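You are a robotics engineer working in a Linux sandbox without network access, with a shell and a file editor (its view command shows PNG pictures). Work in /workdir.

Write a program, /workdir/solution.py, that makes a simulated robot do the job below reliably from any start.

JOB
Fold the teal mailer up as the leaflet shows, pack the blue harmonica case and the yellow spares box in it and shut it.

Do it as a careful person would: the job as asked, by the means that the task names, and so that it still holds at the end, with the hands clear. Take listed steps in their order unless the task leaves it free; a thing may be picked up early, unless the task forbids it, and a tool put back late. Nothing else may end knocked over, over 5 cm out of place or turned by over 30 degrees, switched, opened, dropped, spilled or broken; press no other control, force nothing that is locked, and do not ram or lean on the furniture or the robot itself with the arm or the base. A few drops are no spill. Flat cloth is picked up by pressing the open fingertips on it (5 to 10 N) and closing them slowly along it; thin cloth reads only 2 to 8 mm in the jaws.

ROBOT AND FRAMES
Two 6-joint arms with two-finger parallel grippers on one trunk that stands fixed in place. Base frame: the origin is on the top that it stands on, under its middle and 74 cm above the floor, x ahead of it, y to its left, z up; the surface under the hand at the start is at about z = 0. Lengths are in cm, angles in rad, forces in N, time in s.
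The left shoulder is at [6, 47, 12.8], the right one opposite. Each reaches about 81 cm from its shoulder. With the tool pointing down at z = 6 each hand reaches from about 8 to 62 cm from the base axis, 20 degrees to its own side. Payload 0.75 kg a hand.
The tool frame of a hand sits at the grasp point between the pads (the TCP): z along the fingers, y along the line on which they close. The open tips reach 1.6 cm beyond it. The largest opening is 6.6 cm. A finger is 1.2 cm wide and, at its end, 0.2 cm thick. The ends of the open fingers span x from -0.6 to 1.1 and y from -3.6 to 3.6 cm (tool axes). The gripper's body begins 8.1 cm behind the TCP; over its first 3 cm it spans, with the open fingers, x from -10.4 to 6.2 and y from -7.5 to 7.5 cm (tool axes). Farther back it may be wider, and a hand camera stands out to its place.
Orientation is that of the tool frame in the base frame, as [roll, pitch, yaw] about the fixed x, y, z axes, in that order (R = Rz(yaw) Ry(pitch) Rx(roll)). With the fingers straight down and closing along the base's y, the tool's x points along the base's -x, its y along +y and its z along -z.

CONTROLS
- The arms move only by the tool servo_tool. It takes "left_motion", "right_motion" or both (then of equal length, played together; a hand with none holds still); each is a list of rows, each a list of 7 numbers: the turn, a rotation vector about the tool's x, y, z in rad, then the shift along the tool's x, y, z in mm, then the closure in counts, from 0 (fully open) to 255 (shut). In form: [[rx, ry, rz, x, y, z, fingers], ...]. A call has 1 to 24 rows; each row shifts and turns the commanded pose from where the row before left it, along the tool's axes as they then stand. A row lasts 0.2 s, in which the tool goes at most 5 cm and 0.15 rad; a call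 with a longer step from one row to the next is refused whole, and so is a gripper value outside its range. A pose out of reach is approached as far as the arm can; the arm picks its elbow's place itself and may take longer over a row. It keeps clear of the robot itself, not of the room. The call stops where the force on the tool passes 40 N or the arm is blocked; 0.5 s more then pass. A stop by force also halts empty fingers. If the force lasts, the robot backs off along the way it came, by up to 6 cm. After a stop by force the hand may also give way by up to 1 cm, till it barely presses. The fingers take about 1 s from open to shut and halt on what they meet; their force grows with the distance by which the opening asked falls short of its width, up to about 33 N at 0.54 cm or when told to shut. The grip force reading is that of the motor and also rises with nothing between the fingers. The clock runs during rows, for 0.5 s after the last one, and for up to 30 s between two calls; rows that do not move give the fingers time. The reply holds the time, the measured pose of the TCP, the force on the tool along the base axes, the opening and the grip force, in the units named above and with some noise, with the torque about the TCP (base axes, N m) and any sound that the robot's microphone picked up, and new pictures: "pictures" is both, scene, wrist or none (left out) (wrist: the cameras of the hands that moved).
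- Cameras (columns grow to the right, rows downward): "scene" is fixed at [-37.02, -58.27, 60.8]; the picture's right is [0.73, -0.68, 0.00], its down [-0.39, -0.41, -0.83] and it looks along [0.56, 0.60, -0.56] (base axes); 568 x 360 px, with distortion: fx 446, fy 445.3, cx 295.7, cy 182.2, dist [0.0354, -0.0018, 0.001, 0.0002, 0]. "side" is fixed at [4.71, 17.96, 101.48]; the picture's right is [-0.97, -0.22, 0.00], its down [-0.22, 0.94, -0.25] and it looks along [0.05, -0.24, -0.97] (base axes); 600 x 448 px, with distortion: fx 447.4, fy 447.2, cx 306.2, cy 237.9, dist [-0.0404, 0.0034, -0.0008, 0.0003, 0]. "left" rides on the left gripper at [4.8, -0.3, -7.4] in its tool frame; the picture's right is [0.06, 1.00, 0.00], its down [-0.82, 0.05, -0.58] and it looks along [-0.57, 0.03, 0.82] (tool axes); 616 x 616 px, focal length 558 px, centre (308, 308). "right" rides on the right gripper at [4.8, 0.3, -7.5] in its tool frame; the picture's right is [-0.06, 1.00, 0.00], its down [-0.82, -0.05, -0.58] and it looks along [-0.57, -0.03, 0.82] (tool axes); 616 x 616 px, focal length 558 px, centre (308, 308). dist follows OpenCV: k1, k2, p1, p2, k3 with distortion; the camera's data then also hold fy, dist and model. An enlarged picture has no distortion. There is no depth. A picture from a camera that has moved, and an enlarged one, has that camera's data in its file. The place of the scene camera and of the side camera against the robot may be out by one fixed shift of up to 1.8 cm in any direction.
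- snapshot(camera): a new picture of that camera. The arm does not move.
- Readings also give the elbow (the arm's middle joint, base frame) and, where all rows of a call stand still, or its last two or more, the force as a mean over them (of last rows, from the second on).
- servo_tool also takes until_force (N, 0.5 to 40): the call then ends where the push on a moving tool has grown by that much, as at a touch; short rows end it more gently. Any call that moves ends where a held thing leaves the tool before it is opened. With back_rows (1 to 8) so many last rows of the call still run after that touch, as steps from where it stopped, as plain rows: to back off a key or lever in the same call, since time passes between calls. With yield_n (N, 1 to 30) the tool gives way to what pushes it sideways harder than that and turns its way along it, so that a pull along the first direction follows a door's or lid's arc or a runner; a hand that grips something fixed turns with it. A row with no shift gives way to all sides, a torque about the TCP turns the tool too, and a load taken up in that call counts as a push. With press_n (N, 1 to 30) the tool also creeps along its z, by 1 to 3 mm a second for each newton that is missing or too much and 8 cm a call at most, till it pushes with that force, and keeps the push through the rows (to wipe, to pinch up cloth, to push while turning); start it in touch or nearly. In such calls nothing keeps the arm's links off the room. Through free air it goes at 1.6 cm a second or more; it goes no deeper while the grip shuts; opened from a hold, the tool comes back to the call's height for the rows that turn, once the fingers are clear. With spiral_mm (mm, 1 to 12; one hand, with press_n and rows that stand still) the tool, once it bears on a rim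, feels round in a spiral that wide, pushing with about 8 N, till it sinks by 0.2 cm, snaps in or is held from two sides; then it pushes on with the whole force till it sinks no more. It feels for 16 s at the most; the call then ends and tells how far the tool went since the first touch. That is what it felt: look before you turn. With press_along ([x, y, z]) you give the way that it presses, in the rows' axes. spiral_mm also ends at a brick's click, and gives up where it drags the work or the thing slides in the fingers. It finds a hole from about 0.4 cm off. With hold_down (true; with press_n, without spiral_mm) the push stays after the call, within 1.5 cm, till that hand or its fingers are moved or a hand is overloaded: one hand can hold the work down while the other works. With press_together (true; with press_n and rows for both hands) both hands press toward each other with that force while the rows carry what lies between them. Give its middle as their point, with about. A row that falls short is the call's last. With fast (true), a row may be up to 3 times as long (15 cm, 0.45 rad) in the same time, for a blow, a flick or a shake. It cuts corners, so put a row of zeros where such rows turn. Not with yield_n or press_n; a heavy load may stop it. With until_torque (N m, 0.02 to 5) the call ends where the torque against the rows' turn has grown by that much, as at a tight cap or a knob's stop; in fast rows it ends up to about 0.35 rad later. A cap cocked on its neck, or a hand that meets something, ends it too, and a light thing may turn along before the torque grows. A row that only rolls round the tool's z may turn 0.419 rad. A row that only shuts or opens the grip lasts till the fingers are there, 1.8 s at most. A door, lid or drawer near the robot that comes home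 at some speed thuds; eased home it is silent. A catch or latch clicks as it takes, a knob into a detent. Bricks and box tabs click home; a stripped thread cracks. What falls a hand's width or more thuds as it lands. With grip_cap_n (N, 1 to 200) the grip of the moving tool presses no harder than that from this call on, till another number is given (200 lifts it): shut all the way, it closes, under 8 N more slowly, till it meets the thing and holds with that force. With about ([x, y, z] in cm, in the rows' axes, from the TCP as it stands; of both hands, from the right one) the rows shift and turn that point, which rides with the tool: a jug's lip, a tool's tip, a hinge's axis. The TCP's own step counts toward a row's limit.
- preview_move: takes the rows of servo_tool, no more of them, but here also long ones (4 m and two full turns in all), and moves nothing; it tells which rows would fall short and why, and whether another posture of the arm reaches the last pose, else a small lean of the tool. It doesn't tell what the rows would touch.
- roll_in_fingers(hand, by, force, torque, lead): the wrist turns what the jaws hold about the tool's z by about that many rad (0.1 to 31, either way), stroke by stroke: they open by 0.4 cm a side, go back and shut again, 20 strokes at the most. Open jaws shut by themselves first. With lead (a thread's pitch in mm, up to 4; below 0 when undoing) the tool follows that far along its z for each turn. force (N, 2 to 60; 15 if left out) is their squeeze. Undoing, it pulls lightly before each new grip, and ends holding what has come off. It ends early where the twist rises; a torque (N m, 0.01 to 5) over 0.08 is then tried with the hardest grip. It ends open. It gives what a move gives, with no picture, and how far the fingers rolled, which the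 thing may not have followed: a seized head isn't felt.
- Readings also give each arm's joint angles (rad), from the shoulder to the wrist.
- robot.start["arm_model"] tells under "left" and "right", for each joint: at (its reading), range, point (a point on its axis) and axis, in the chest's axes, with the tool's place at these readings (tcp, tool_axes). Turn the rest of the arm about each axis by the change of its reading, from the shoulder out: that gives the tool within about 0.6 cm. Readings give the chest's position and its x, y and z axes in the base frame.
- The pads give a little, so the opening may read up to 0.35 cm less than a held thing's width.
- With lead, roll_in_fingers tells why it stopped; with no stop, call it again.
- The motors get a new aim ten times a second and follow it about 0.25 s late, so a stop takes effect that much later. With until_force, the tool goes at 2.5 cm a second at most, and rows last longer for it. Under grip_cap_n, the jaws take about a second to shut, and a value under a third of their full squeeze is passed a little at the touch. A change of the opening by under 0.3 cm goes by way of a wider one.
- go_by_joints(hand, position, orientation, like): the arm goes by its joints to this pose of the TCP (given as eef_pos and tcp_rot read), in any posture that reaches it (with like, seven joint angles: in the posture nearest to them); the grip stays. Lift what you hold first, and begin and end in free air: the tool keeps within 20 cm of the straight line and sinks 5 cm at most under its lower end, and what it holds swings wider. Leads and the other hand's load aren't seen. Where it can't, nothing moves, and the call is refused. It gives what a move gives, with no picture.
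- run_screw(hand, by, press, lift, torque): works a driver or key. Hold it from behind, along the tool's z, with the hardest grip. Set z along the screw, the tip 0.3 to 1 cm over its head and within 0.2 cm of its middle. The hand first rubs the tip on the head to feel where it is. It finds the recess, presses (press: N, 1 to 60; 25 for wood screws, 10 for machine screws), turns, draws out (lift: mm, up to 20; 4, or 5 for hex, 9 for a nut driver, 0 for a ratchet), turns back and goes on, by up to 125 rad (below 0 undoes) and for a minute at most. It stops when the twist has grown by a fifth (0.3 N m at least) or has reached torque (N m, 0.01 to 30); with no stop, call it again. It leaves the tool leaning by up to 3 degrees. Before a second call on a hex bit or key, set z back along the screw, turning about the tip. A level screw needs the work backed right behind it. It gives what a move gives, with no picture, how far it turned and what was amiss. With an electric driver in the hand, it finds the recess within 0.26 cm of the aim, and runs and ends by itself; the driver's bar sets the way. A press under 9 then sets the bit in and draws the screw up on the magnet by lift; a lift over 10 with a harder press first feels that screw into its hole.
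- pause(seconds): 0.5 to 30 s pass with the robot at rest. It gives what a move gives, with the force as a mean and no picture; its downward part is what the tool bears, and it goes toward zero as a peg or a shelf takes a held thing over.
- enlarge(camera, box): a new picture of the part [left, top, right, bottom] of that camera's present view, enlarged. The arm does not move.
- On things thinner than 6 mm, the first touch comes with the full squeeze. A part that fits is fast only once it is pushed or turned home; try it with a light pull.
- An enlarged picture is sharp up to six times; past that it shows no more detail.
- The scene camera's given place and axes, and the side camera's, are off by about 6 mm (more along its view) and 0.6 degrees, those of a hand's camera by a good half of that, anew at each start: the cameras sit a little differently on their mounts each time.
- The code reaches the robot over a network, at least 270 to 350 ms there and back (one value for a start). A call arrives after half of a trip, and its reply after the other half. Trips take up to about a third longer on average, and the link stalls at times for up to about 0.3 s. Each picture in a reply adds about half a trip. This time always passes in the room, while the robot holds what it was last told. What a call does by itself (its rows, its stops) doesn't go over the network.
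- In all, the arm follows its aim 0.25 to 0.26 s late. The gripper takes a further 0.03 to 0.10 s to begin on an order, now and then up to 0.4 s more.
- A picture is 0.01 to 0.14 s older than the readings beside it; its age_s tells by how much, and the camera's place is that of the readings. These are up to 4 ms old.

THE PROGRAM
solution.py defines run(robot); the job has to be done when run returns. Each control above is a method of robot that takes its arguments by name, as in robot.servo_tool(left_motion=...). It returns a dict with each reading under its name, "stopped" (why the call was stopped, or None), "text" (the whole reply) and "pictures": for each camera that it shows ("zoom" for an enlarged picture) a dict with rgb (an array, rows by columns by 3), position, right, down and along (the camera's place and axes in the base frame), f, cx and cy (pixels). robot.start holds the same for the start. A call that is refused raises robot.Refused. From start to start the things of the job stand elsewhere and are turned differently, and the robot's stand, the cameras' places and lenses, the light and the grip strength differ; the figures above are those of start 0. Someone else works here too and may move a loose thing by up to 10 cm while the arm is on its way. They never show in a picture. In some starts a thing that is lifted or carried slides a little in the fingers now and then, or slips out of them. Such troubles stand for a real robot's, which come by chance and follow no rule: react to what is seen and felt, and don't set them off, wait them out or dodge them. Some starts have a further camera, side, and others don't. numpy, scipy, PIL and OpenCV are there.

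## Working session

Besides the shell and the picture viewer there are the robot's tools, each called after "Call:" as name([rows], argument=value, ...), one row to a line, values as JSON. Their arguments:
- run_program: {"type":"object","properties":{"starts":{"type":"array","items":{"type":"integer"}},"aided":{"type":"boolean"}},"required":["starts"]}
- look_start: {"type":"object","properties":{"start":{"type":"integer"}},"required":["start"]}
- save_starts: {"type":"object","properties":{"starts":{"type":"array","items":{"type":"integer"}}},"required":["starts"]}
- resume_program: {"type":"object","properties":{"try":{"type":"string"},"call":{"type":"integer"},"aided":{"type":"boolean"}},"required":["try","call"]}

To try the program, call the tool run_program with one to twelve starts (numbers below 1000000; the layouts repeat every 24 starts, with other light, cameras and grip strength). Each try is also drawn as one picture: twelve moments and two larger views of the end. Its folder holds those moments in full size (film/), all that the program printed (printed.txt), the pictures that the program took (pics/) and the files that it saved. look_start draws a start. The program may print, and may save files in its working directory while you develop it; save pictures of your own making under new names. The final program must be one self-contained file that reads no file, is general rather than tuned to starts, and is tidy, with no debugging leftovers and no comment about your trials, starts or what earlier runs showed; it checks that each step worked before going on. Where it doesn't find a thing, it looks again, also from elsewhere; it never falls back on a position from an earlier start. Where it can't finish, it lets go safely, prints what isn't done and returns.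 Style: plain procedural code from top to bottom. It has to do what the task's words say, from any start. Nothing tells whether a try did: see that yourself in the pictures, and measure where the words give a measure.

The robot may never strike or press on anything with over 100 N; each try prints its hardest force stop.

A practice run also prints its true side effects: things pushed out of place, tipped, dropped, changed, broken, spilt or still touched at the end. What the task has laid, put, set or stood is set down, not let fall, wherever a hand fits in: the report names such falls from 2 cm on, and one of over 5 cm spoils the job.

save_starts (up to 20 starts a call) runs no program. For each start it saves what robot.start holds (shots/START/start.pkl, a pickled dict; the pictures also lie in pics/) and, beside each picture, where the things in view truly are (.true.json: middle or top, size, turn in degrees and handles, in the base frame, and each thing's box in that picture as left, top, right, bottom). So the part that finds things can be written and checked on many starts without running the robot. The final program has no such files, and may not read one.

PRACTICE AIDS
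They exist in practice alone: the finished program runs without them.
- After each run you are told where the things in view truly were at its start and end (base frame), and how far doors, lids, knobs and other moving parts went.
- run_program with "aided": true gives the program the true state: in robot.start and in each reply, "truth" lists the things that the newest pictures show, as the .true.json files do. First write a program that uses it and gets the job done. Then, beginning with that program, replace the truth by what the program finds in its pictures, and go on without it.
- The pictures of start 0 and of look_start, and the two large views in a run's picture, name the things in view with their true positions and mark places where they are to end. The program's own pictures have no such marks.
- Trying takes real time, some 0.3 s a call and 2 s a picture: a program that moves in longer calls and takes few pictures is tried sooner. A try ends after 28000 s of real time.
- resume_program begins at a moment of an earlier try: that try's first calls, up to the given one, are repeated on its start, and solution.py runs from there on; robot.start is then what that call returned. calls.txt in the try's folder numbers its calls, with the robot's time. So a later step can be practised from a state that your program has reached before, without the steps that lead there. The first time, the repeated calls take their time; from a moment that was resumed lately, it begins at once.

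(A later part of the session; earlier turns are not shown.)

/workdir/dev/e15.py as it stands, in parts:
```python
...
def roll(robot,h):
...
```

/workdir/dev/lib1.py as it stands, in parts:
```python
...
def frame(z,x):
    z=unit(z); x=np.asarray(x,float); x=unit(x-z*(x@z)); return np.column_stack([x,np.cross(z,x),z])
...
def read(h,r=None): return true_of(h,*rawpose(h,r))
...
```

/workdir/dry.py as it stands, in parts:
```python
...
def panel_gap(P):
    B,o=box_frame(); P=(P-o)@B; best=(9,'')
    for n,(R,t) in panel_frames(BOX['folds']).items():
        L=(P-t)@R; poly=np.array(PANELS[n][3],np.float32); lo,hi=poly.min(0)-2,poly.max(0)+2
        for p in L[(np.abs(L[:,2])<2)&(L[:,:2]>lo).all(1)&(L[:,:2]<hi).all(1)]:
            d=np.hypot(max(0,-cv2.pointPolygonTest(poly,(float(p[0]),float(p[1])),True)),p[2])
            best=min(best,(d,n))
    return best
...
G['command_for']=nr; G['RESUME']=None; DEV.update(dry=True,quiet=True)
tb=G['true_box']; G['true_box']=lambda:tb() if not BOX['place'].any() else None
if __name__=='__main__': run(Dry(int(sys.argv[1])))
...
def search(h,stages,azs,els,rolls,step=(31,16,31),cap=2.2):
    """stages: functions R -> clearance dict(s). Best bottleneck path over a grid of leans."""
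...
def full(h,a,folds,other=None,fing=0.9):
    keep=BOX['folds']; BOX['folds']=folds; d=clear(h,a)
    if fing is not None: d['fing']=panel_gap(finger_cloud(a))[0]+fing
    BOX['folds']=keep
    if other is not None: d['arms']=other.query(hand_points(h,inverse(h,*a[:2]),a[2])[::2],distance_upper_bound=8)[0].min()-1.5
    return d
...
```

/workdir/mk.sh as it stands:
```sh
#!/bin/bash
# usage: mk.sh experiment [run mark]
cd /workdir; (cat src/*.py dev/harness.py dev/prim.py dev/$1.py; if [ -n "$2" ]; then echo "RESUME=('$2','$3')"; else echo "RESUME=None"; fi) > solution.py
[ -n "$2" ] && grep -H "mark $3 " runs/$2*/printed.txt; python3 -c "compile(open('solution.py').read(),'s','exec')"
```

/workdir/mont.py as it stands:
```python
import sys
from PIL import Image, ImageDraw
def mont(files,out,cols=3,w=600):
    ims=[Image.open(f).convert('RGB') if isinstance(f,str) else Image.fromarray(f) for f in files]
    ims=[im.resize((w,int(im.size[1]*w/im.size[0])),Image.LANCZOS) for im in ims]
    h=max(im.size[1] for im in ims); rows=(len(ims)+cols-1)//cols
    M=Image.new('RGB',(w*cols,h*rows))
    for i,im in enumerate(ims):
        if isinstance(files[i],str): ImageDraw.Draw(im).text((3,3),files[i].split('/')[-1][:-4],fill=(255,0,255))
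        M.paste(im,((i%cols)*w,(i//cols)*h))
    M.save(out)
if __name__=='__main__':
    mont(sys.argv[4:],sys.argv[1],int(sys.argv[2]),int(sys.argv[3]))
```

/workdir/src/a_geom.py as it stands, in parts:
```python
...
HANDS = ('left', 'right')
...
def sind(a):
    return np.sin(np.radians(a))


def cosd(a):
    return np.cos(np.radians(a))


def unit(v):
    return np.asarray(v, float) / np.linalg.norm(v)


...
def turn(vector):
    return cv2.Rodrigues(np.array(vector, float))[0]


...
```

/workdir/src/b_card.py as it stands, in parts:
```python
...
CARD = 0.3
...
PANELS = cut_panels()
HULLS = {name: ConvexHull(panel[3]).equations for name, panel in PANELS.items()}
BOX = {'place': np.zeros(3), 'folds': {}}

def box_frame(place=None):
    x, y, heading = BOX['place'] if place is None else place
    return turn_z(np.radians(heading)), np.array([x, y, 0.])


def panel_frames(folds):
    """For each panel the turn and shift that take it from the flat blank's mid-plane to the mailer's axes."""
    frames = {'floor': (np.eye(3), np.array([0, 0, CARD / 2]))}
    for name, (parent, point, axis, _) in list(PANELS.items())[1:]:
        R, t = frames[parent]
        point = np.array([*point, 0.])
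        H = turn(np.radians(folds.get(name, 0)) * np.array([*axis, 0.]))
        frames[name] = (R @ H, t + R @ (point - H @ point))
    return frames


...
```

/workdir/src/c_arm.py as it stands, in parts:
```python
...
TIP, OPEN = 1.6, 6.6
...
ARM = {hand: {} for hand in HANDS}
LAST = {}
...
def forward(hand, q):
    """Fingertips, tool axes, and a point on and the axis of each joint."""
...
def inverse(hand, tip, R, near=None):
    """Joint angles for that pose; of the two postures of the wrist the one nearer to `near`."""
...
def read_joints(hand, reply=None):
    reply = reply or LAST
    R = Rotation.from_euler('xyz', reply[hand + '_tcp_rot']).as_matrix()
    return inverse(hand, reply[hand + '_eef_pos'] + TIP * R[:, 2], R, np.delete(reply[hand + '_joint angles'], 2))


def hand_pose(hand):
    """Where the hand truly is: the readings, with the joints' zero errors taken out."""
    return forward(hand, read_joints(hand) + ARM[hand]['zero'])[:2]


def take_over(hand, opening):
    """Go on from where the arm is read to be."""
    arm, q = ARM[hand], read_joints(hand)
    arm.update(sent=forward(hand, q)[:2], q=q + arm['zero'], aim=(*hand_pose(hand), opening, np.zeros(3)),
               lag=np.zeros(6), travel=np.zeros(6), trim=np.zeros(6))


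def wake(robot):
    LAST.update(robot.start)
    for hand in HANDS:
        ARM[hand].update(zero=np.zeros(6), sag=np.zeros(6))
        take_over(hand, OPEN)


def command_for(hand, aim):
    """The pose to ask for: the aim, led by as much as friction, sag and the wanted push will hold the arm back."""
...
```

View /workdir/v/a.png

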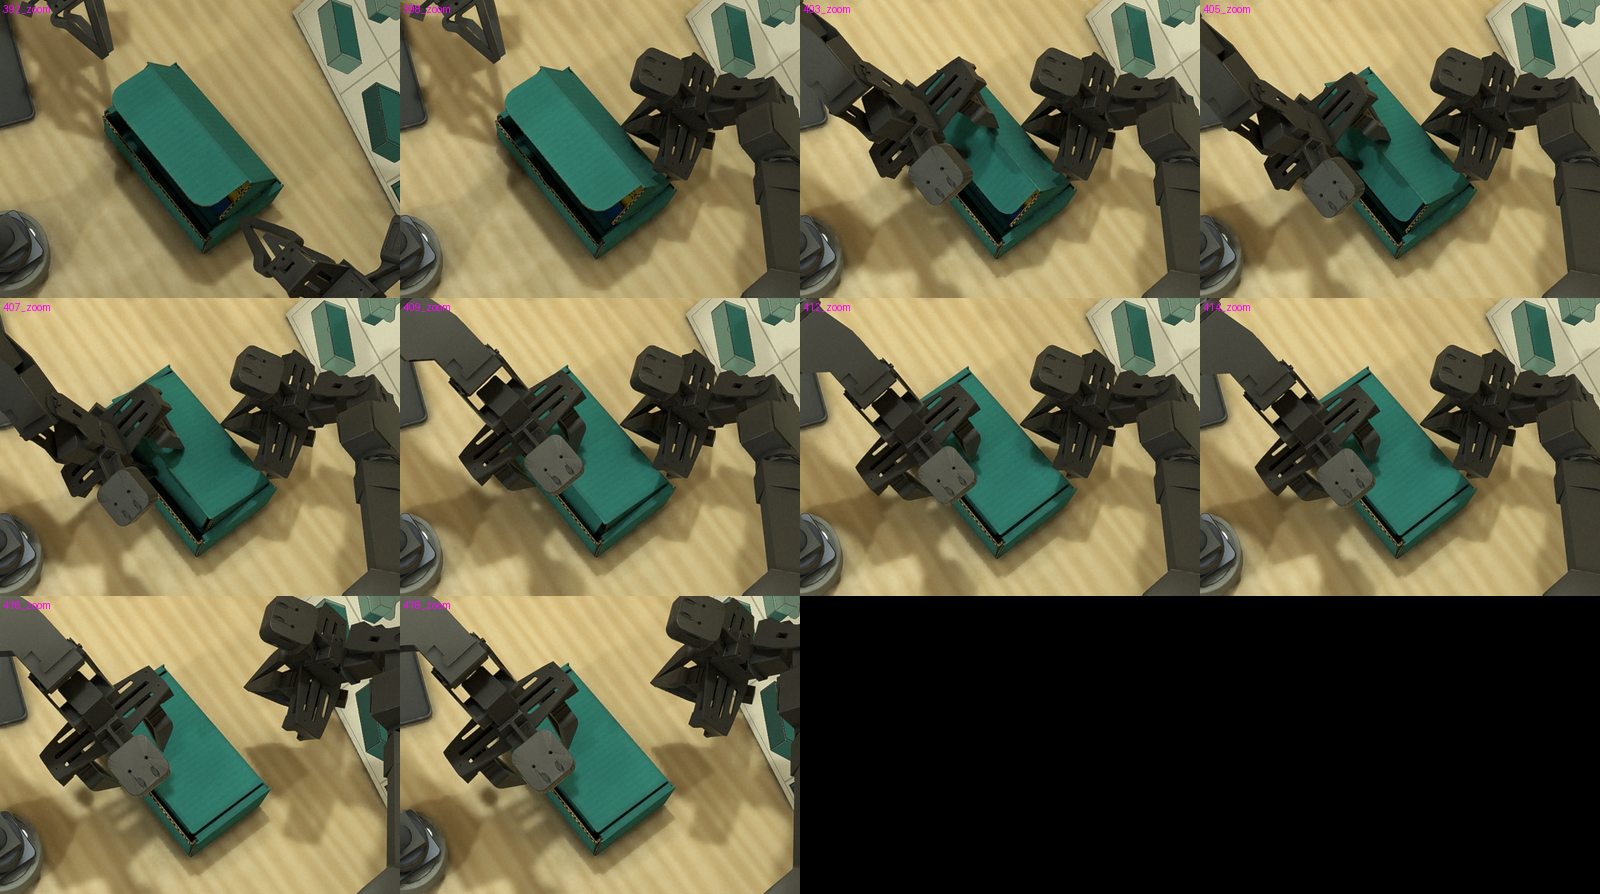

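```bash
cd /workdir && cat old/an1.py old/an2.py | cut -c1-220; python3 - <<'E'
import pickle
s=pickle.load(open('/workdir/shots/3/start.pkl','rb'))
print(s.keys())
for k,v in s['pictures'].items(): print(k,{a:(b.shape if a=='rgb' else b) for a,b in v.items()})
L=pickle.load(open('/workdir/runs/044_start9/log.pkl','rb'))
for e in L:
    if e.get('r',{}).get('pictures'):
        print(e['kw'],e['r'].keys(),{k:{a:(b.shape if a=='rgb' else b) for a,b in v.items()} for k,v in e['r']['pictures'].items()}); break
E
python3 mont.py v/a.png 6 330 $(for i in $(seq 0 23); do echo shots/$i/pics/*scene.png; done)
```

```text
exec(open('dev/lib0.py').read());exec(open('dev/kin.py').read());exec(open('dev/box.py').read())
from scipy.ndimage import map_coordinates
from scipy.optimize import least_squares
from mont import mont
np.set_printoptions(precision=2,suppress=True,linewidth=200)
OUT=flat_outline(0.3)
def fitcam(cam,c,B,draw=None):
    rgb=cv2.GaussianBlur(cam['rgb'].astype(np.float32),(0,0),1.0)
    teal=(rgb[...,1]-rgb[...,0]); ratio=teal/(rgb[...,1]+rgb[...,0]+8); lum=rgb.sum(2)
    fing=cv2.dilate(cv2.erode(((lum<170)&(np.abs(ratio)<0.1)).astype(np.uint8),np.ones((9,9))),np.ones((21,21)))
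    P=c+np.c_[OUT[:,:2],np.full(len(OUT),T)]@B.T; N=np.c_[OUT[:,2:4],np.zeros(len(OUT))]@B.T
    def mk(x):
        R=rotv(x[3:]); k=dict(cam); tip=cam['position']+10*cam['along']
        k['position']=tip+R@(cam['position']-tip)+x[:3]
        for a in ('right','down','along'): k[a]=R@cam[a]
        return k
    x=np.zeros(6)
    for rad in (60,40,25,15,8,5,5):
        k=mk(x); q=proj(k,P); t=proj(k,P+0.05*np.cross(N,[0,0,1]))-q; t/=np.linalg.norm(t,axis=1)[:,None]; n=np.c_[t[:,1],-t[:,0]]
        n*=np.sign(((proj(k,P+0.05*N)-q)*n).sum(1))[:,None]
        ok=((P-k['position'])@k['along']>2)&(q>3).all(1)&(q<612).all(1)&((OUT[:,4]==0)|(rad<10))
        s=np.arange(-rad-3,rad+3.1,0.5); Q=q[:,None]+s[None,:,None]*n[:,None]-0.5
        samp=lambda im,o=1:map_coordinates(im,[Q[...,1],Q[...,0]],order=o,mode='nearest')
        a=np.maximum(samp(teal),0); r=samp(ratio); f=samp(fing,0)
        g=(a[:,4:-8]-a[:,8:-4])*(r[:,:-12]>0.15)*(r[:,12:]<0.2)*(f[:,6:-6]==0)
        i=g.argmax(1); ok&=g.max(1)>5; m=q+s[6:-6][i][:,None]*n
        sig=max(rad/6,0.7)
        fun=lambda x:np.r_[((proj(mk(x),P[ok])-m[ok])*n[ok]).sum(1)/sig,x[:3]/1.,x[3:]/0.1]
        sol=least_squares(fun,x,loss='cauchy'); x=sol.x
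    sd=np.sqrt(np.diag(np.linalg.inv(sol.jac.T@sol.jac)))
    if draw is not None:
        im=cam['rgb'].copy()
        for a,o in zip(proj(mk(x),P),ok): cv2.circle(im,tuple(np.clip(a,-99,999).astype(int)),2,(255,0,0) if o else (0,0,255),-1)
        for a in proj(cam,P): cv2.circle(im,tuple(np.clip(a,-99,999).astype(int)),1,(255,255,255),-1)
        draw.append(im)
    return mk(x),x,sd,ok.sum(),np.median(np.abs(sol.fun))*sig
if __name__=='__main__':
  L=pickle.load(open('runs/005_start9/log.pkl','rb'))
  c=np.array([12.3,-14.1,0]);B=rz(-2.9); D=[]
  for e in L:
    if e['tag']=='calpic':
        r=e['r']; h=list(r['pictures'])[0]; q=joints(r,h); p,R=read(h,r); p2,R2=fk(h,q)
        k,x,sd,n,res=fitcam(r['pictures'][h],c,B,D)
        print(e['n'],h[0],q,'fk',(p2-p),round(np.degrees(Rot.from_matrix(R.T@R2).magnitude()),2),round(np.abs(ik(h,p,R)-q).max(),3),'| d',x[:3],'rot(tool)',np.degrees(R.T@x[3:]),n,round(res,2),round(sd[:3].max(),2))
  mont(D,'v/a.png',6,300)
from an1 import *
L=pickle.load(open('runs/005_start9/log.pkl','rb'))
c=np.array([12.3,-14.1,0]);B=rz(-2.9)
for hh in HANDS:
    D=[]
    for e in L:
        if e['tag']=='calpic' and hh in e['r']['pictures']:
            r=e['r']; h=hh; q=joints(r,h); cam=r['pictures'][h]
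            k,x,sd,n,res=fitcam(cam,c,B)
            p,R=fk(h,q); C0=np.c_[cam['right'],cam['down'],cam['along']]
            D.append((q,k['position'],np.c_[k['right'],k['down'],k['along']],R.T@(cam['position']-p),R.T@C0))
    mp=np.mean([d[3] for d in D],0); mR=Rot.from_matrix([d[4] for d in D]).mean().as_matrix()
    print(hh,mp.round(3),np.std([d[3] for d in D],0),Rot.from_matrix(mR).as_rotvec().round(4).tolist())
    def fun(x,raw=False):
        out=[]
        for q,P,C,_,_ in D:
            p,R,pts,ax,_=fk(h,q,True)
            tq=np.array([np.cross(p-13*R[:,2]-pts[j],[0,0,-1])@ax[j] for j in range(6)])/30
            p,R=fk(h,q+x[:6]+x[12:18]*tq)
            out.append(np.r_[p+R@(mp+x[6:9])-P,np.degrees(Rot.from_matrix((R@rotv(x[9:12])@mR).T@C).as_rotvec())])
        if raw: return np.array(out)
        return np.r_[(np.array(out)/[.1,.1,.1,.2,.2,.2]).ravel(),x[:6]/0.05,x[6:9]/0.3,x[9:12]/0.006,x[12:]/sg]
    for sg in (1e-5,0.02):
        s=least_squares(fun,np.zeros(18)); print(np.degrees(s.x[:6]),s.x[6:9],np.degrees(s.x[9:12]),np.degrees(s.x[12:])); print(fun(s.x,True).std(0))
    print(fun(s.x,True))
dict_keys(['stopped', 'text', 'clock', 'left_eef_pos', 'left_tcp_rot', 'left_ft_force', 'left_torque', 'left_width', 'left_grip_force', 'left_joint angles', 'left_elbow', 'right_eef_pos', 'right_tcp_rot', 'right_ft_force', 'right_torque', 'right_width', 'right_grip_force', 'right_joint angles', 'right_elbow', 'chest position', 'chest axes', 'pictures', 'arm_model'])
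scene {'position': array([-28.79, -37.08,  86.17]), 'right': array([ 0.6735, -0.7391,  0.    ]), 'down': array([-0.6034, -0.5499, -0.5775]), 'along': array([ 0.4268,  0.3889, -0.8164]), 'f': 444.6, 'cx': 295.7, 'cy': 182.2, 'fy': 443.9, 'dist': array([ 0.0354, -0.0018,  0.001 ,  0.0002,  0.    ]), 'model': 'radial', 'age_s': 0.032, 'rgb': (360, 568, 3)}
right {'position': array([ 30.79, -29.54,  36.85]), 'right': array([ 0.0574,  0.9983, -0.0073]), 'down': array([ 0.8212, -0.043 ,  0.5691]), 'along': array([ 0.5679, -0.0387, -0.8222]), 'f': 558.0, 'cx': 308.0, 'cy': 308.0, 'age_s': 0.03, 'rgb': (616, 616, 3)}
left {'position': array([30.42,  4.  , 28.1 ]), 'right': array([-0.059 ,  0.9981,  0.013 ]), 'down': array([0.822 , 0.0412, 0.5681]), 'along': array([ 0.5666,  0.0442, -0.8228]), 'f': 558.0, 'cx': 308.0, 'cy': 308.0, 'age_s': 0.025, 'rgb': (616, 616, 3)}
side {'position': array([ 20.18,  -8.34, 103.18]), 'right': array([0.4505, 0.8928, 0.    ]), 'down': array([ 0.8817, -0.4448, -0.1575]), 'along': array([-0.1406,  0.071 , -0.9875]), 'f': 405.2, 'cx': 306.2, 'cy': 237.9, 'fy': 405.0, 'dist': array([-0.0404,  0.0034, -0.0008,  0.0003,  0.    ]), 'model': 'radial', 'age_s': 0.022, 'rgb': (448, 600, 3)}
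{'camera': 'side', 'box': [244, 157, 500, 335]} dict_keys(['stopped', 'text', '2.33 times; it has an f, cx and cy of its own', 'truth', 'pictures']) {'zoom': {'position': array([ -3.95, -25.42,  99.32]), 'right': array([ 0.8132, -0.5819,  0.    ]), 'down': array([-0.5388, -0.753 , -0.3776]), 'along': array([ 0.2197,  0.3071, -0.926 ]), 'f': 1183.1, 'cx': 145.2, 'cy': 204.0, 'age_s': 0.04, 'rgb': (447, 600, 3)}}
```

View /workdir/v/a.png

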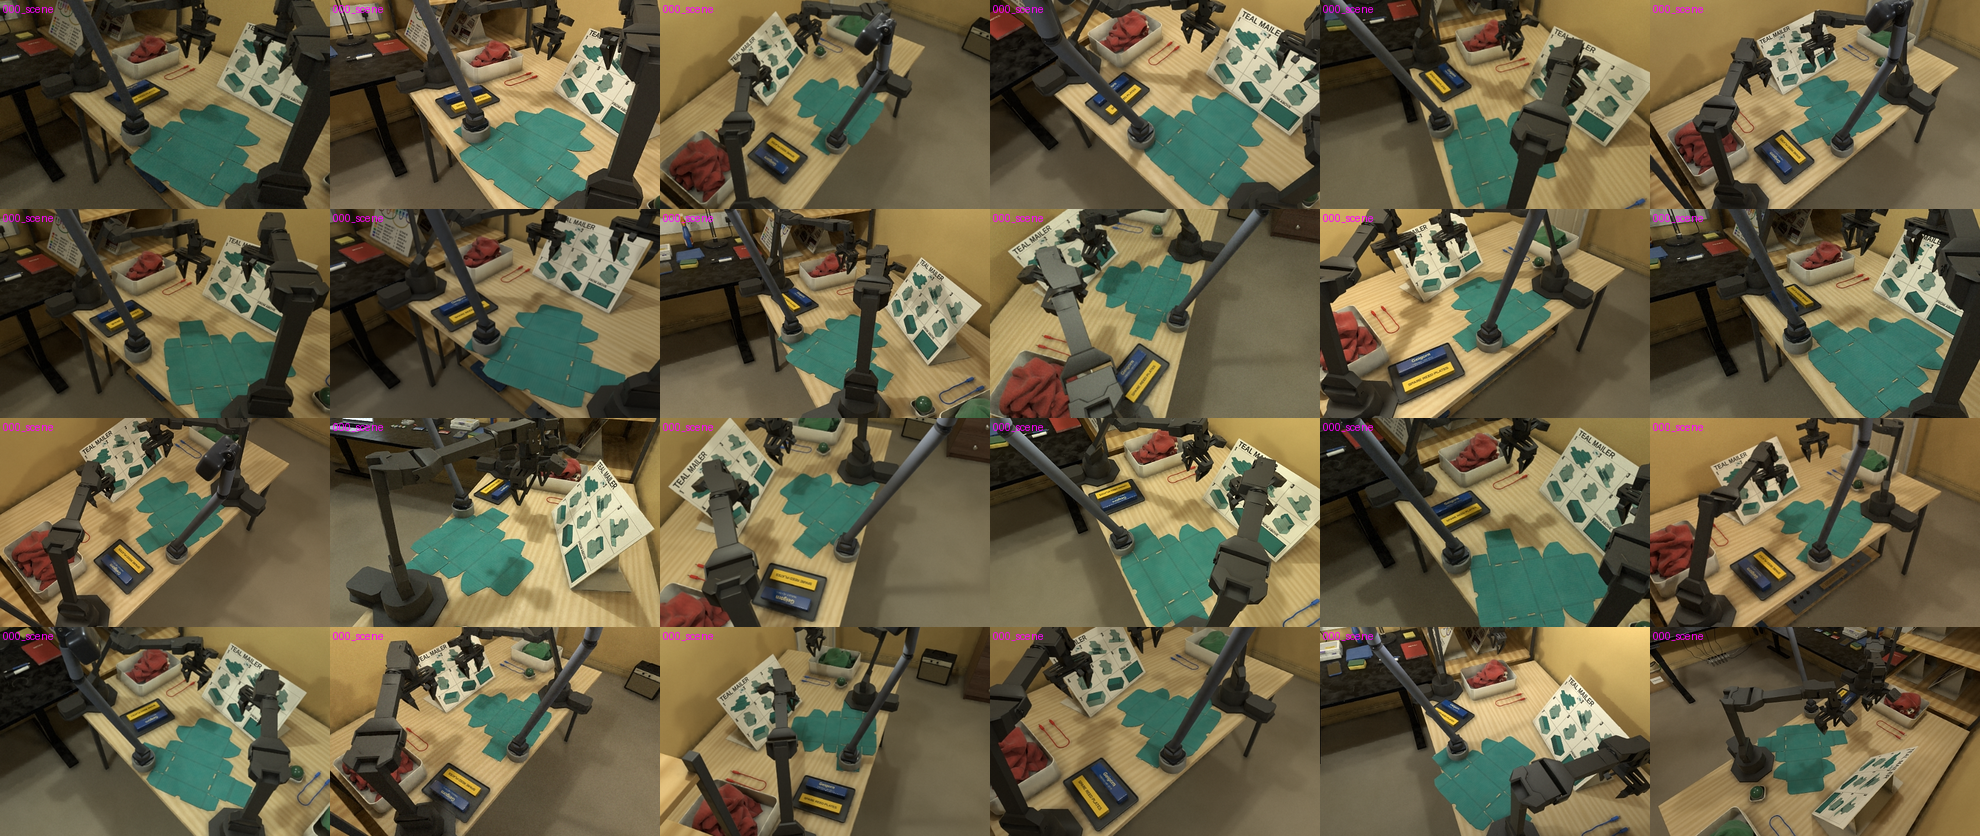

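```bash
cd /workdir && cat mont.py; cat > /tmp/s.py <<'E'
import pickle,numpy as np,cv2
from mont import mont
def cls(rgb):
    r,g,b=cv2.GaussianBlur(rgb.astype(np.float32),(0,0),1).transpose(2,0,1)
    teal=(g-r)/(g+r+10); warm=(r-b)/(r+b+30)
    o=np.full(rgb.shape,60,np.uint8); o[(warm>0.17)&(r>1.08*g)]=(230,150,50); o[(teal>0.12)&(b>0.6*g)&(b<1.25*g)]=(0,200,200)
    return o
ims=[]
for n,c in [(0,'scene'),(0,'right'),(2,'scene'),(4,'side'),(7,'scene'),(9,'right'),(13,'scene'),(15,'right'),(16,'side'),(22,'scene'),(23,'side'),(20,'left')]:
    p=pickle.load(open(f'shots/{n}/start.pkl','rb'))['pictures'][c]['rgb']; p=cv2.resize(p,(568,400)); ims+=[p,cls(p)]
L=pickle.load(open('runs/005_start9/log.pkl','rb'))
for e in [e for e in L if e['tag']=='calpic'][::5][:3]:
    p=list(e['r']['pictures'].values())[0]['rgb']; p=cv2.resize(p,(568,400)); ims+=[p,cls(p)]
mont(ims,'v/a.png',6,300)
E
python3 - < /tmp/s.py
```

```text
import sys
from PIL import Image, ImageDraw
def mont(files,out,cols=3,w=600):
    ims=[Image.open(f).convert('RGB') if isinstance(f,str) else Image.fromarray(f) for f in files]
    ims=[im.resize((w,int(im.size[1]*w/im.size[0])),Image.LANCZOS) for im in ims]
    h=max(im.size[1] for im in ims); rows=(len(ims)+cols-1)//cols
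    M=Image.new('RGB',(w*cols,h*rows))
    for i,im in enumerate(ims):
        if isinstance(files[i],str): ImageDraw.Draw(im).text((3,3),files[i].split('/')[-1][:-4],fill=(255,0,255))
        M.paste(im,((i%cols)*w,(i//cols)*h))
    M.save(out)
if __name__=='__main__':
    mont(sys.argv[4:],sys.argv[1],int(sys.argv[2]),int(sys.argv[3]))
```

View /workdir/v/a.png

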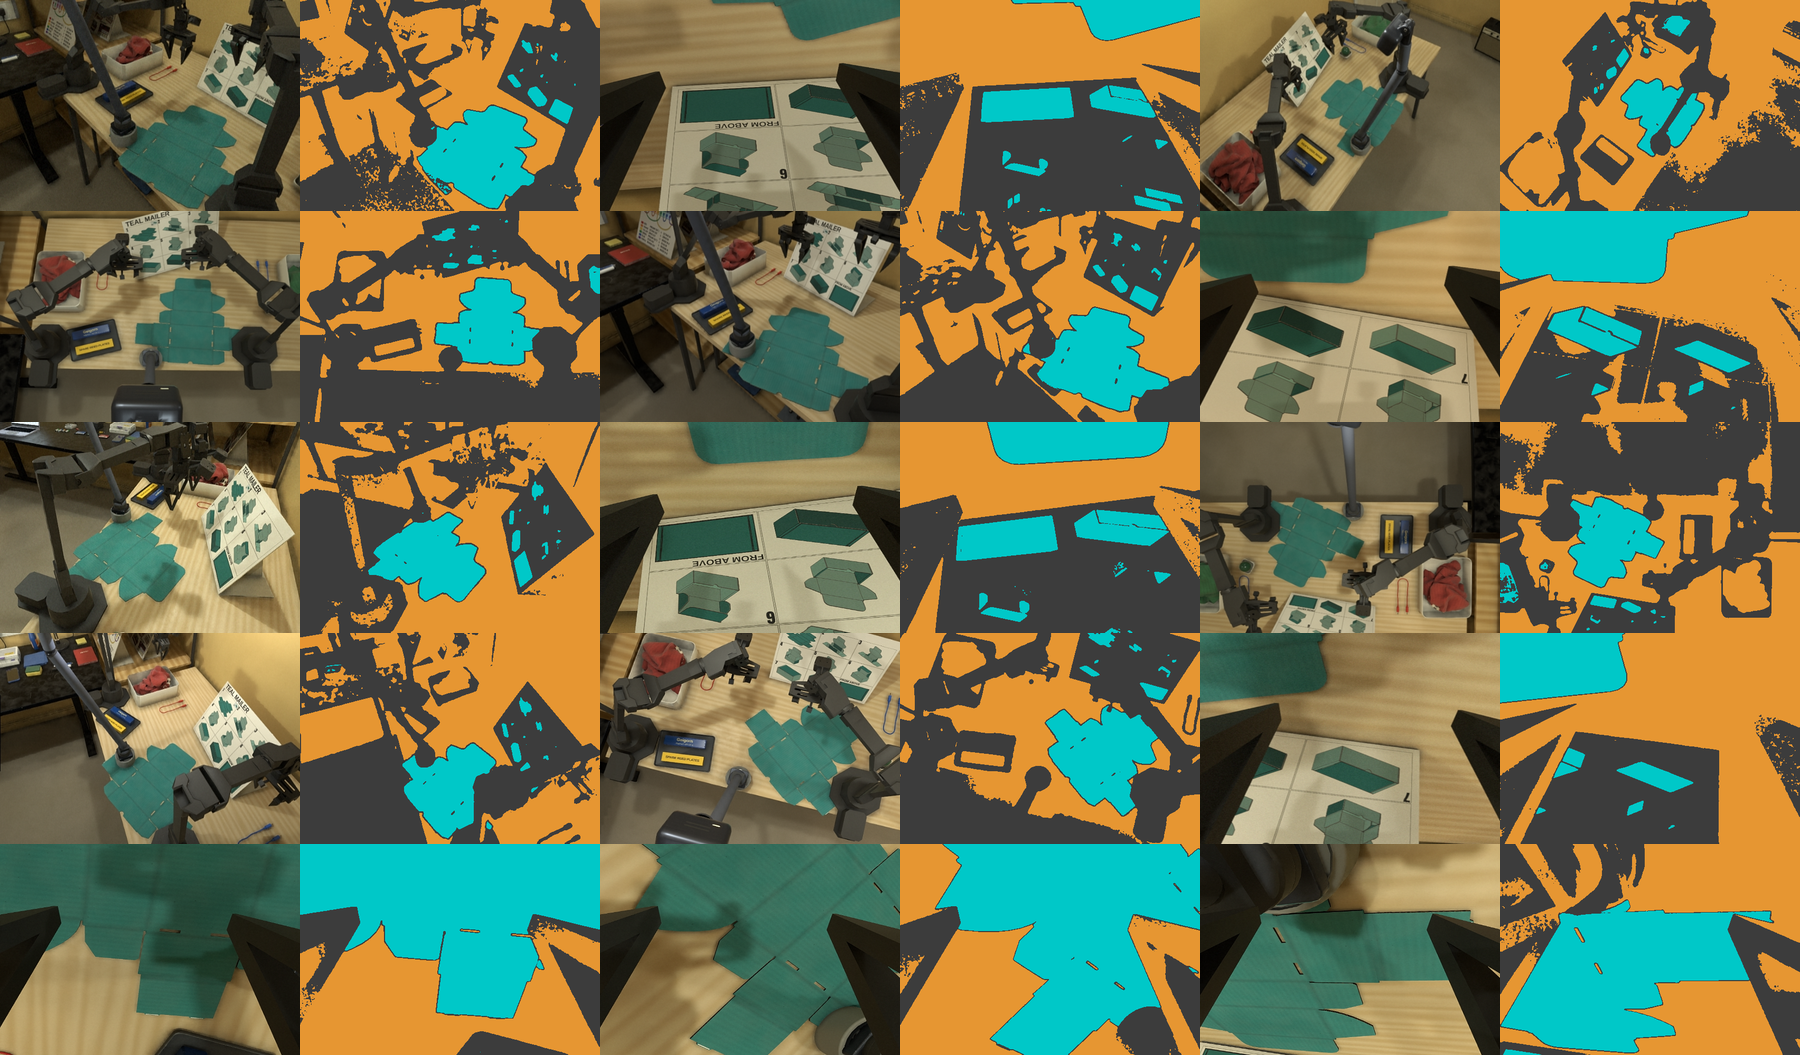

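```bash
cd /workdir && mkdir -p old/v1 && cp -r src dev dry.py mk.sh old/v1/ && python3 - <<'E'
import re
def sub(f,*pairs):
    s=open(f).read()
    for a,b in pairs:
        assert a in s,(f,a); s=s.replace(a,b)
    open(f,'w').write(s)
sub('src/b_card.py',("BOX = {'place': np.zeros(3), 'folds': {}}",
"""
# What is known so far: the mailer's place (x, y, heading), the angle of each of its creases,
# the zero errors of the arms' joints and how far each camera sits off its given place.
KNOWN = {}"""),("BOX['place']","KNOWN['place']"),
('''def panel_frames(folds):
    """For each panel the turn and shift that take it from the flat blank's mid-plane to the mailer's axes."""
''','''def panel_frames(folds):
    """For each panel the turn and shift from the flat blank's mid-plane to the mailer's axes, with those folds changed."""
'''),("folds.get(name, 0)","folds.get(name, KNOWN[name])"))
sub('src/c_arm.py',("ARM[hand]['zero']","KNOWN[hand + ' zero']"),("arm['zero']","KNOWN[hand + ' zero']"),
('''def wake(robot):
    LAST.update(robot.start)
    for hand in HANDS:
        ARM[hand].update(zero=np.zeros(6), sag=np.zeros(6))
        take_over(hand, OPEN)


''',''))
sub('src/d_way.py',("BOX['folds']","{}"))
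E
cat > src/e_see.py <<'E'


# ---------------------------------------------------------------- seeing

def rim(outline, step=0.5):
    """Points along an outline, and the outward direction at each."""
    corners = np.array(outline, float)
    sense = np.sign(cv2.contourArea(corners.astype(np.float32), True))
    points, outward = [], []
    for a, b in zip(corners, np.roll(corners, -1, axis=0)):
        n = 1 + int(np.linalg.norm(b - a) / step)
        points += list(np.linspace(a, b, n, endpoint=False))
        outward += [sense * unit([b[1] - a[1], a[0] - b[0]])] * n
    return np.array(points), np.array(outward)


RIMS = {name: rim(panel[3]) for name, panel in PANELS.items()}
CAMERAS = {}
SHRINK = 3


def axes_of(picture):
    return np.column_stack([picture['right'], picture['down'], picture['along']])


def view_of(camera, picture):
    """A picture sorted into the card's teal and the bare bench; the grey arms count as neither."""
    r, g, b = cv2.GaussianBlur(picture['rgb'].astype(np.float32), (0, 0), 1).transpose(2, 0, 1)
    teal = (g - r > 0.09 * (g + r + 15)) & (b > 0.6 * g) & (b < 1.25 * g)
    bare = (r - b > 0.175 * (r + b + 60)) & (r > 1.08 * g)
    view = dict(picture, camera=camera, axes=axes_of(picture), teal=teal, bare=bare,
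                votes=cv2.resize(teal.astype(np.float32) - bare, None, None, 1 / SHRINK, 1 / SHRINK, cv2.INTER_AREA))
    if camera in HANDS:
        place, axes = CAMERAS[camera]['mount']
        R = view['axes'] @ axes.T
        view['q'] = inverse(camera, view['position'] - R @ place, R, read_joints(camera))
    return view


def project(view, known, points):
    """Pixels of the points, and how many pixels a cm is wide at each."""
    camera, position, axes = view['camera'], view['position'], view['axes']
    if 'q' in view:
        tip, R = forward(camera, view['q'] + known[camera + ' zero'])[:2]
        position, axes = tip + R @ CAMERAS[camera]['mount'][0], R @ CAMERAS[camera]['mount'][1]
    error = known[camera + ' camera']
    local = ((points - position) @ axes - error[:3]) @ turn(error[3:])
    scale = view['f'] / np.where(local[:, 2] > 1, local[:, 2], np.nan)
    return local[:, :2] * scale[:, None] + [view['cx'] - 0.5, view['cy'] - 0.5], scale


def take_view(robot, camera, points):
    """A new picture; of a fixed camera only the part round those points, enlarged."""
    if camera in HANDS:
        return view_of(camera, robot.snapshot(camera=camera)['pictures'][camera])
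    pixels = project(CAMERAS[camera], KNOWN, points)[0]
    whole = np.array(CAMERAS[camera]['rgb'].shape[1::-1])
    size = whole * np.clip(((np.ptp(pixels, axis=0) + 50) / whole).max(), 0.2, 0.95)
    corner = np.clip((pixels.min(axis=0) + pixels.max(axis=0) - size) / 2, 0, whole - size)
    box = [int(x) for x in (*corner, *(corner + size))]
    return view_of(camera, robot.enlarge(camera=camera, box=box)['pictures']['zoom'])


def card_rims(known):
    """For each panel its rim points, their outward directions and its normal, in the base frame."""
    B, origin = box_frame(known['place'])
    return [(origin + B @ t + RIMS[name][0] @ (B @ R[:, :2]).T, RIMS[name][1] @ (B @ R[:, :2]).T, B @ R[:, 2])
            for name, (R, t) in panel_frames(known).items()]


def near_faces(view, rims):
    return [points + CARD / 2 * np.sign(normal @ (view['position'] - points[0])) * normal for points, _, normal in rims]


def cover(view, known, faces, shrink):
    """The pixels that those faces would cover."""
    mask = np.zeros(np.round(np.array(view['teal'].shape) / shrink).astype(int), np.uint8)
    pixels = (project(view, known, np.vstack(faces))[0] + 0.5) / shrink - 0.5
    for face in np.split(pixels, np.cumsum([len(face) for face in faces])):
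        face = face[np.isfinite(face[:, 0])]
        if len(face):
            cv2.fillPoly(mask, [np.round(16 * face).astype(np.int32)], 1, shift=4)
    return mask


def card_votes(views, known):
    """The teal, less the bare bench, that the card would cover in those views, in square cm."""
    rims, total = card_rims(known), 0
    for view in views:
        pixel = SHRINK * np.linalg.norm(view['position'] - box_frame()[1]) / view['f']
        total += pixel ** 2 * np.sum(view['votes'] * cover(view, known, near_faces(view, rims), SHRINK))
    return total


def varied(spreads, x):
    """What is known, with each figure named in `spreads` changed by x times its spread."""
    known = dict(KNOWN)
    for (key, spread), part in zip(spreads.items(), np.split(x, np.cumsum([np.size(s) for s in spreads.values()]))):
        known[key] = known[key] + spread * part.reshape(np.shape(spread))
    return known


def climb(score, x, steps):
    """Change one figure of x at a time, by ever smaller steps, for as long as the score rises."""
    best = score(x)
    for step in steps:
        rising = True
        while rising:
            rising = False
            for change in np.vstack([np.eye(len(x)), -np.eye(len(x))]) * step:
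                value = score(x + change)
                if value > best:
                    x, best, rising = x + change, value, True
    return x, best


def pixels_of(image, pixels):
    return ndimage.map_coordinates(image.astype(np.float32), [pixels[..., 1], pixels[..., 0]], order=1)


def match_edges(view, known, reach):
    """Pair the rim points on the card's outline with the nearest edge from teal to bare bench."""
    rims = card_rims(known)
    faces = near_faces(view, rims)
    points, outward = np.vstack(faces), np.vstack([r[1] for r in rims])
    pixels, scale = project(view, known, points)
    along = project(view, known, points + 0.1 * np.vstack([np.cross(r[1], r[2]) for r in rims]))[0] - pixels
    across = along[:, ::-1] * [1, -1] / np.linalg.norm(along, axis=1)[:, None]
    across *= np.sign(np.sum((project(view, known, points + 0.1 * outward)[0] - pixels) * across, axis=1))[:, None]
    index = np.flatnonzero(np.isfinite(across[:, 0]))
    line = lambda cm: pixels[index, None] + (scale[index, None] * cm)[..., None] * across[index, None]
    inside = pixels_of(cover(view, known, faces, 1), line(np.array([-0.3, 0.4, 0.8])))
    index = index[(inside[:, 0] > 0.5) & (inside[:, 1:] < 0.5).all(axis=1)]
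    offsets = np.arange(-reach, reach, 0.02)
    teal = pixels_of(view['teal'], line(offsets)) > 0.5
    edge = teal[:, :-1] & ~teal[:, 1:] & (pixels_of(view['bare'], line(offsets[1:] + 0.45)) > 0.5) \
        & (pixels_of(view['teal'], line(offsets[1:] - 0.25)) > 0.5)
    nearest = np.where(edge, np.abs(offsets[1:]), 99).argmin(axis=1)
    found = edge.any(axis=1)
    return index[found], line(offsets[nearest, None] + 0.01)[found, 0], (across / scale[:, None])[index[found]]


def edge_misses(views, matches, known):
    rims = card_rims(known)
    return np.nan_to_num(np.concatenate([
        np.sum((project(view, known, np.vstack(near_faces(view, rims))[index])[0] - seen) * across, axis=1)
        for view, (index, seen, across) in zip(views, matches)]))


def fit_edges(views, spreads, x, reaches):
    """Draw the card's outline onto the edges in the views. Gives the length of outline that fits."""
    for reach in reaches:
        matches = [match_edges(view, varied(spreads, x), reach) for view in views]
        misses = edge_misses(views, matches, varied(spreads, x))
        slopes = np.column_stack([(edge_misses(views, matches, varied(spreads, x + dx)) - misses) / 1e-4
                                  for dx in 1e-4 * np.eye(len(x))])
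        step = np.zeros(len(x))
        for _ in range(5):
            weighted = slopes.T * 8 / (1 + ((misses + slopes @ step) / (0.25 * reach)) ** 2) ** 2
            step = -np.linalg.solve(weighted @ slopes + np.eye(len(x)), weighted @ misses + x)
        x = x + step
    KNOWN.update(varied(spreads, x))
    return 0.5 * np.sum(np.abs(misses + slopes @ step) < 0.15), 0.5 * len(misses)


def wake(robot):
    LAST.update(robot.start)
    KNOWN.update(dict.fromkeys(PANELS, 0.0))
    for camera, picture in robot.start['pictures'].items():
        CAMERAS[camera] = dict(picture, camera=camera, axes=axes_of(picture))
        KNOWN[camera + ' camera'] = np.zeros(6)
    for hand in HANDS:
        KNOWN[hand + ' zero'] = np.zeros(6)
        ARM[hand]['sag'] = np.zeros(6)
        take_over(hand, OPEN)
        tip, R = hand_pose(hand)
        CAMERAS[hand]['mount'] = R.T @ (CAMERAS[hand]['position'] - tip), R.T @ CAMERAS[hand]['axes']
E
cat > dev/vis.py <<'E'
import pickle,json,glob,time,sys
for f in sorted(glob.glob('/workdir/src/*.py')): exec(open(f).read())
sys.path.insert(0,'/workdir')
from mont import mont
np.set_printoptions(precision=2,suppress=True,linewidth=200)
def V(*a): return np.array(a,float)
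class Shot:
    def __init__(s,n):
        s.start=pickle.load(open(f'/workdir/shots/{n}/start.pkl','rb'))
        s.truth={t['name']:t for f in glob.glob(f'/workdir/shots/{n}/pics/*.true.json') for t in (lambda d:d if isinstance(d,list) else d.get('things',d.get('truth')))(json.load(open(f)))}
        t=s.truth['teal mailer']; s.place=V(*t['centre'][:2],t['yaw']+90)
def straight(p):
    K=np.array([[p['f'],0,p['cx']-.5],[0,p['fy'],p['cy']-.5],[0,0,1]]); K2=K.copy(); K2[1,1]=p['f']
    return dict(p,rgb=cv2.undistort(p['rgb'],K,p['dist'],None,K2))
def draw(view,known=None):
    known=known or KNOWN; im=view['rgb'].copy(); P=project(view,known,np.vstack(near_faces(view,card_rims(known))))[0]
    idx=match_edges(view,known,0.4)[0]
    for i,p in enumerate(P):
        if np.isfinite(p[0]) and abs(p).max()<999: cv2.circle(im,tuple(np.round(p).astype(int)),2 if i in idx else 1,(255,0,0) if i in idx else (255,255,255),-1)
    return im
E
cat > /tmp/s.py <<'E'
exec(open('dev/vis.py').read())
D=[]
for n in range(24):
    s=Shot(n); wake(s); t0=time.time()
    views=[view_of('scene',straight(s.start['pictures']['scene']))]
    G=np.array([(x,y,0) for x in np.arange(-10,40,1.) for y in np.arange(-50,50,1.)]); w=pixels_of(views[0]['teal'],project(views[0],KNOWN,G)[0])>0.5
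    c=np.median(G[w],axis=0); KNOWN['place']=c
    C=[V(c[0]-6*cosd(a),c[1]-6*sind(a),a) for a in range(-180,180,15)]
    KNOWN['place']=max(C,key=lambda p:card_votes(views,dict(KNOWN,place=p)))
    sp={'place':V(4,4,12)}; x,b=climb(lambda x:card_votes(views,varied(sp,x)),np.zeros(3),(1,.5,.25,.12)); p1=varied(sp,x)['place']
    q=fit_edges(views,sp,x,(1.5,1,0.6,0.4))
    print(n,s.place,p1-s.place,KNOWN['place']-s.place,round(b),q,round(time.time()-t0,2)); D.append(draw(views[0]))
mont(D[:6],'v/a.png',3,568)
E
python3 - < /tmp/s.py
```

```text
0 [  6.8 -19.   13. ] [ 0.92  0.41 -0.88] [ 1.04  0.72 -1.3 ] 878 (np.float64(29.5), 53.0) 0.11
1 [  5.3 -17.5  15. ] [0.38 0.47 0.  ] [ 0.23  0.57 -0.62] 853 (np.float64(74.0), 88.5) 0.09
2 [  5.2 -18.7   1. ] [-0.2  -3.3   0.56] [-0.55 -2.57 -1.27] 887 (np.float64(5.0), 6.0) 0.1
3 [  8.8 -18.4   0. ] [ 0.2 -0.6  0. ] [ 0.23 -0.46  0.09] 1151 (np.float64(15.0), 15.0) 0.08
4 [ 11.  -18.4  -3. ] [  4.52  -0.28 129.  ] [  4.98  -0.05 128.68] 712 (np.float64(2.0), 2.5) 0.09
5 [ 13.3 -13.6 -11. ] [ 0.38 -3.85 -1.  ] [-0.15 -3.26 -0.71] 880 (np.float64(3.0), 3.0) 0.08
6 [ 12.6 -20.5 -37. ] [ 1.68 -0.5  -0.56] [ 1.38 -0.39 -0.85] 939 (np.float64(55.0), 66.5) 0.09
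7 [  6.5 -17.9  19. ] [ 0.22  0.35 -1.  ] [ 0.36  0.21 -0.68] 956 (np.float64(23.5), 26.0) 0.09
8 [ 10.  -18.7  30. ] [0.32 4.18 0.  ] [0.18 3.42 1.91] 724 (np.float64(9.0), 14.5) 0.09
9 [ 12.3 -14.1  -3. ] [-0.3   0.58  0.  ] [-0.31  0.74 -0.08] 1035 (np.float64(5.5), 6.0) 0.09
10 [  6.3 -16.3  -2. ] [ 1.18 -0.18  0.44] [ 0.86 -0.11  0.02] 746 (np.float64(23.5), 36.5) 0.1
11 [ 12.6 -20.1   3. ] [1.92 0.58 0.  ] [ 2.38  0.14 -0.13] 979 (np.float64(18.0), 24.5) 0.09
12 [ 10.3 -16.6 -10. ] [ 0.9  -1.33  1.  ] [ 0.9  -0.98  0.22] 888 (np.float64(63.0), 71.5) 0.08
13 [  7.2 -17.5 -21. ] [-1.    1.05  0.  ] [-0.96  1.04  0.16] 1096 (np.float64(33.0), 34.5) 0.08
14 [  7.6 -18.4 -22. ] [0.6  0.47 1.  ] [0.63 0.3  1.05] 976 (np.float64(11.5), 14.0) 0.09
15 [  9.  -19.5   2. ] [   5.07    8.78 -107.  ] [   4.53    9.98 -105.23] 1094 (np.float64(3.5), 5.0) 0.08
16 [  9.4 -19.7 -25. ] [-0.08  0.7  -0.56] [-0.01  0.72 -0.86] 1150 (np.float64(34.0), 37.0) 0.08
17 [ 10.1 -19.8  16. ] [ 1.62 -0.27  0.56] [ 1.54  0.08 -0.13] 693 (np.float64(42.5), 68.5) 0.09
18 [ 11.7 -17.   22. ] [-0.5   0.45  0.44] [-0.74  1.16 -1.  ] 1124 (np.float64(6.0), 6.0) 0.08
19 [ 11.  -16.4   6. ] [ 0.52 -1.6   0.  ] [ 0.43 -1.35 -0.82] 827 (np.float64(15.0), 21.5) 0.08
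20 [  5.5 -19.9  14. ] [-0.3  -1.15  1.  ] [-0.62 -0.8  -0.28] 756 (np.float64(5.5), 5.5) 0.08
21 [ 11.9 -18.1  11. ] [ 0.3  -0.45 -0.56] [ 0.2  -0.58 -0.44] 791 (np.float64(15.0), 23.5) 0.09
22 [  2.3 -19.6  23. ] [-0.1   0.05 -2.  ] [-1.1   3.05 -8.  ] 1090 (np.float64(0.0), 0.0) 0.09
23 [ 12.8 -19.2 -38. ] [-1.48  0.72  0.44] [-1.57  0.42  0.52] 1222 (np.float64(8.0), 8.0) 0.09
```

```bash
cd /workdir && cat > dev/ed.py <<'E'
def sub(f,*pairs):
    s=open(f).read()
    for a,b in pairs:
        assert a in s,(f,a); s=s.replace(a,b)
    open(f,'w').write(s)
def redef(f,name,text):
    import re
    s=open(f).read(); m=re.search(r'^def '+name+r'\(.*?(?=^\n\n\S|\Z)',s,re.S|re.M); assert m,name
    open(f,'w').write(s[:m.start()]+text.strip('\n')+'\n'+s[m.end():] if text else s[:m.start()]+s[m.end():].lstrip('\n'))
E
python3 - <<'E'
exec(open('dev/ed.py').read())
sub('src/e_see.py',("line = lambda cm: pixels[index, None] + (scale[index, None] * cm)[..., None] * across[index, None]",
"line = lambda cm, more=0: pixels[index, None] + (scale[index, None] * cm + more)[..., None] * across[index, None]"),
("line(offsets[1:] + 0.45)","line(offsets[1:] + 0.3, 4)"),("line(offsets[1:] - 0.25)","line(offsets[1:] - 0.2, -2)"))
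E
cat > /tmp/s.py <<'E'
exec(open('dev/vis.py').read())
D=[]
for n in range(24):
    s=Shot(n); wake(s); t0=time.time()
    views=[view_of('scene',straight(s.start['pictures']['scene']))]
    G=np.array([(x,y,0) for x in np.arange(-10,40,1.) for y in np.arange(-50,50,1.)]); w=pixels_of(views[0]['teal'],project(views[0],KNOWN,G)[0])>0.5
    c=np.median(G[w],axis=0); KNOWN['place']=c
    sp={'place':V(4,4,12)}; score=lambda x:card_votes(views,varied(sp,x))
    T=sorted((climb(score,V(-1.5*cosd(a),-1.5*sind(a),a/12),(1,.5,.25)) for a in range(-180,180,30)),key=lambda t:-t[1]); x,b=T[0]; p1=varied(sp,x)['place']
    b2=max(t[1] for t in T if abs(t[0][2]-x[2])>2)
    q=fit_edges(views,sp,x,(1.5,1,0.6,0.4))
    print(n,s.place,p1-s.place,KNOWN['place']-s.place,round(b),round(b2),*q,round(time.time()-t0,2)); D.append(draw(views[0]))
mont([D[i] for i in (2,4,5,8,15,22)],'v/a.png',3,568)
E
python3 - < /tmp/s.py
```

```text
0 [  6.8 -19.   13. ] [ 1.2  0.  -1. ] [ 1.58  0.75 -1.42] 957 835 62.5 89.5 0.46
1 [  5.3 -17.5  15. ] [0.5 0.5 0. ] [ 0.22  0.56 -0.61] 926 775 93.5 132.0 0.45
2 [  5.2 -18.7   1. ] [-0.4 -3.3 -1. ] [ 0.11 -3.24  0.33] 903 764 73.0 98.5 0.4
3 [  8.8 -18.4   0. ] [ 0.2 -0.4  0. ] [ 0.26 -0.46  0.09] 1212 1009 109.5 122.0 0.42
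4 [ 11.  -18.4  -3. ] [-0.2  2.4  0. ] [-0.45  2.42 -0.53] 890 764 50.5 69.5 0.37
5 [ 13.3 -13.6 -11. ] [ 0.5 -3.4 -1. ] [-0.08 -3.85 -0.43] 921 724 70.5 113.5 0.35
6 [ 12.6 -20.5 -37. ] [ 1.4 -0.3 -2. ] [ 1.37 -0.44 -0.76] 966 831 82.5 113.5 0.4
7 [  6.5 -17.9  19. ] [ 0.3 -0.1 -1. ] [ 0.45  0.25 -0.79] 1043 901 100.5 125.5 0.37
8 [ 10.  -18.7  30. ] [0.8 3.7 0. ] [0.6  3.4  0.68] 767 650 32.0 62.5 0.4
9 [ 12.3 -14.1  -3. ] [-0.3  0.1  0. ] [-0.38  0.54 -0.27] 1048 851 84.0 128.5 0.37
10 [  6.3 -16.3  -2. ] [ 0.7 -0.5 -1. ] [ 0.92 -0.47  0.48] 774 600 76.0 124.5 0.38
11 [ 12.6 -20.1   3. ] [2.2 0.1 0. ] [2.8  0.43 0.97] 1043 914 32.5 66.0 0.39
12 [ 10.3 -16.6 -10. ] [ 0.7 -1.4  1. ] [ 0.91 -0.97  0.18] 919 706 117.0 150.0 0.37
13 [  7.2 -17.5 -21. ] [-1.2  1.5  0. ] [-1.    1.01  0.31] 1017 854 107.0 111.0 0.39
14 [  7.6 -18.4 -22. ] [0.4 0.4 1. ] [0.68 0.53 0.79] 1010 854 79.0 106.5 0.38
15 [  9.  -19.5   2. ] [0.8 0.5 1. ] [ 0.65  1.17 -0.62] 1167 1046 54.0 71.0 0.42
16 [  9.4 -19.7 -25. ] [ 0.4  0.7 -2. ] [ 0.03  0.63 -0.73] 1164 1004 77.5 93.5 0.4
17 [ 10.1 -19.8  16. ] [ 1.7 -0.2 -1. ] [ 1.59  0.12 -0.04] 718 591 83.0 135.5 0.38
18 [ 11.7 -17.   22. ] [-0.9  1.  -1. ] [-0.38  0.75  0.06] 1163 1010 103.5 109.5 0.38
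19 [ 11.  -16.4   6. ] [ 0.8 -1.6  0. ] [ 0.49 -1.45 -0.68] 858 668 101.0 146.5 0.38
20 [  5.5 -19.9  14. ] [-0.7 -0.6 -2. ] [-0.82 -0.76 -0.44] 755 635 84.0 116.5 0.41
21 [ 11.9 -18.1  11. ] [ 0.1 -0.9  1. ] [ 0.38 -0.84  0.02] 811 639 72.5 137.0 0.4
22 [  2.3 -19.6  23. ] [ 0.7 -0.6  1. ] [ 0.64  0.   -0.82] 1125 1023 43.0 60.5 0.43
23 [ 12.8 -19.2 -38. ] [-1.8  0.2  2. ] [-1.61  0.41  0.41] 1140 967 87.5 129.0 0.41
```

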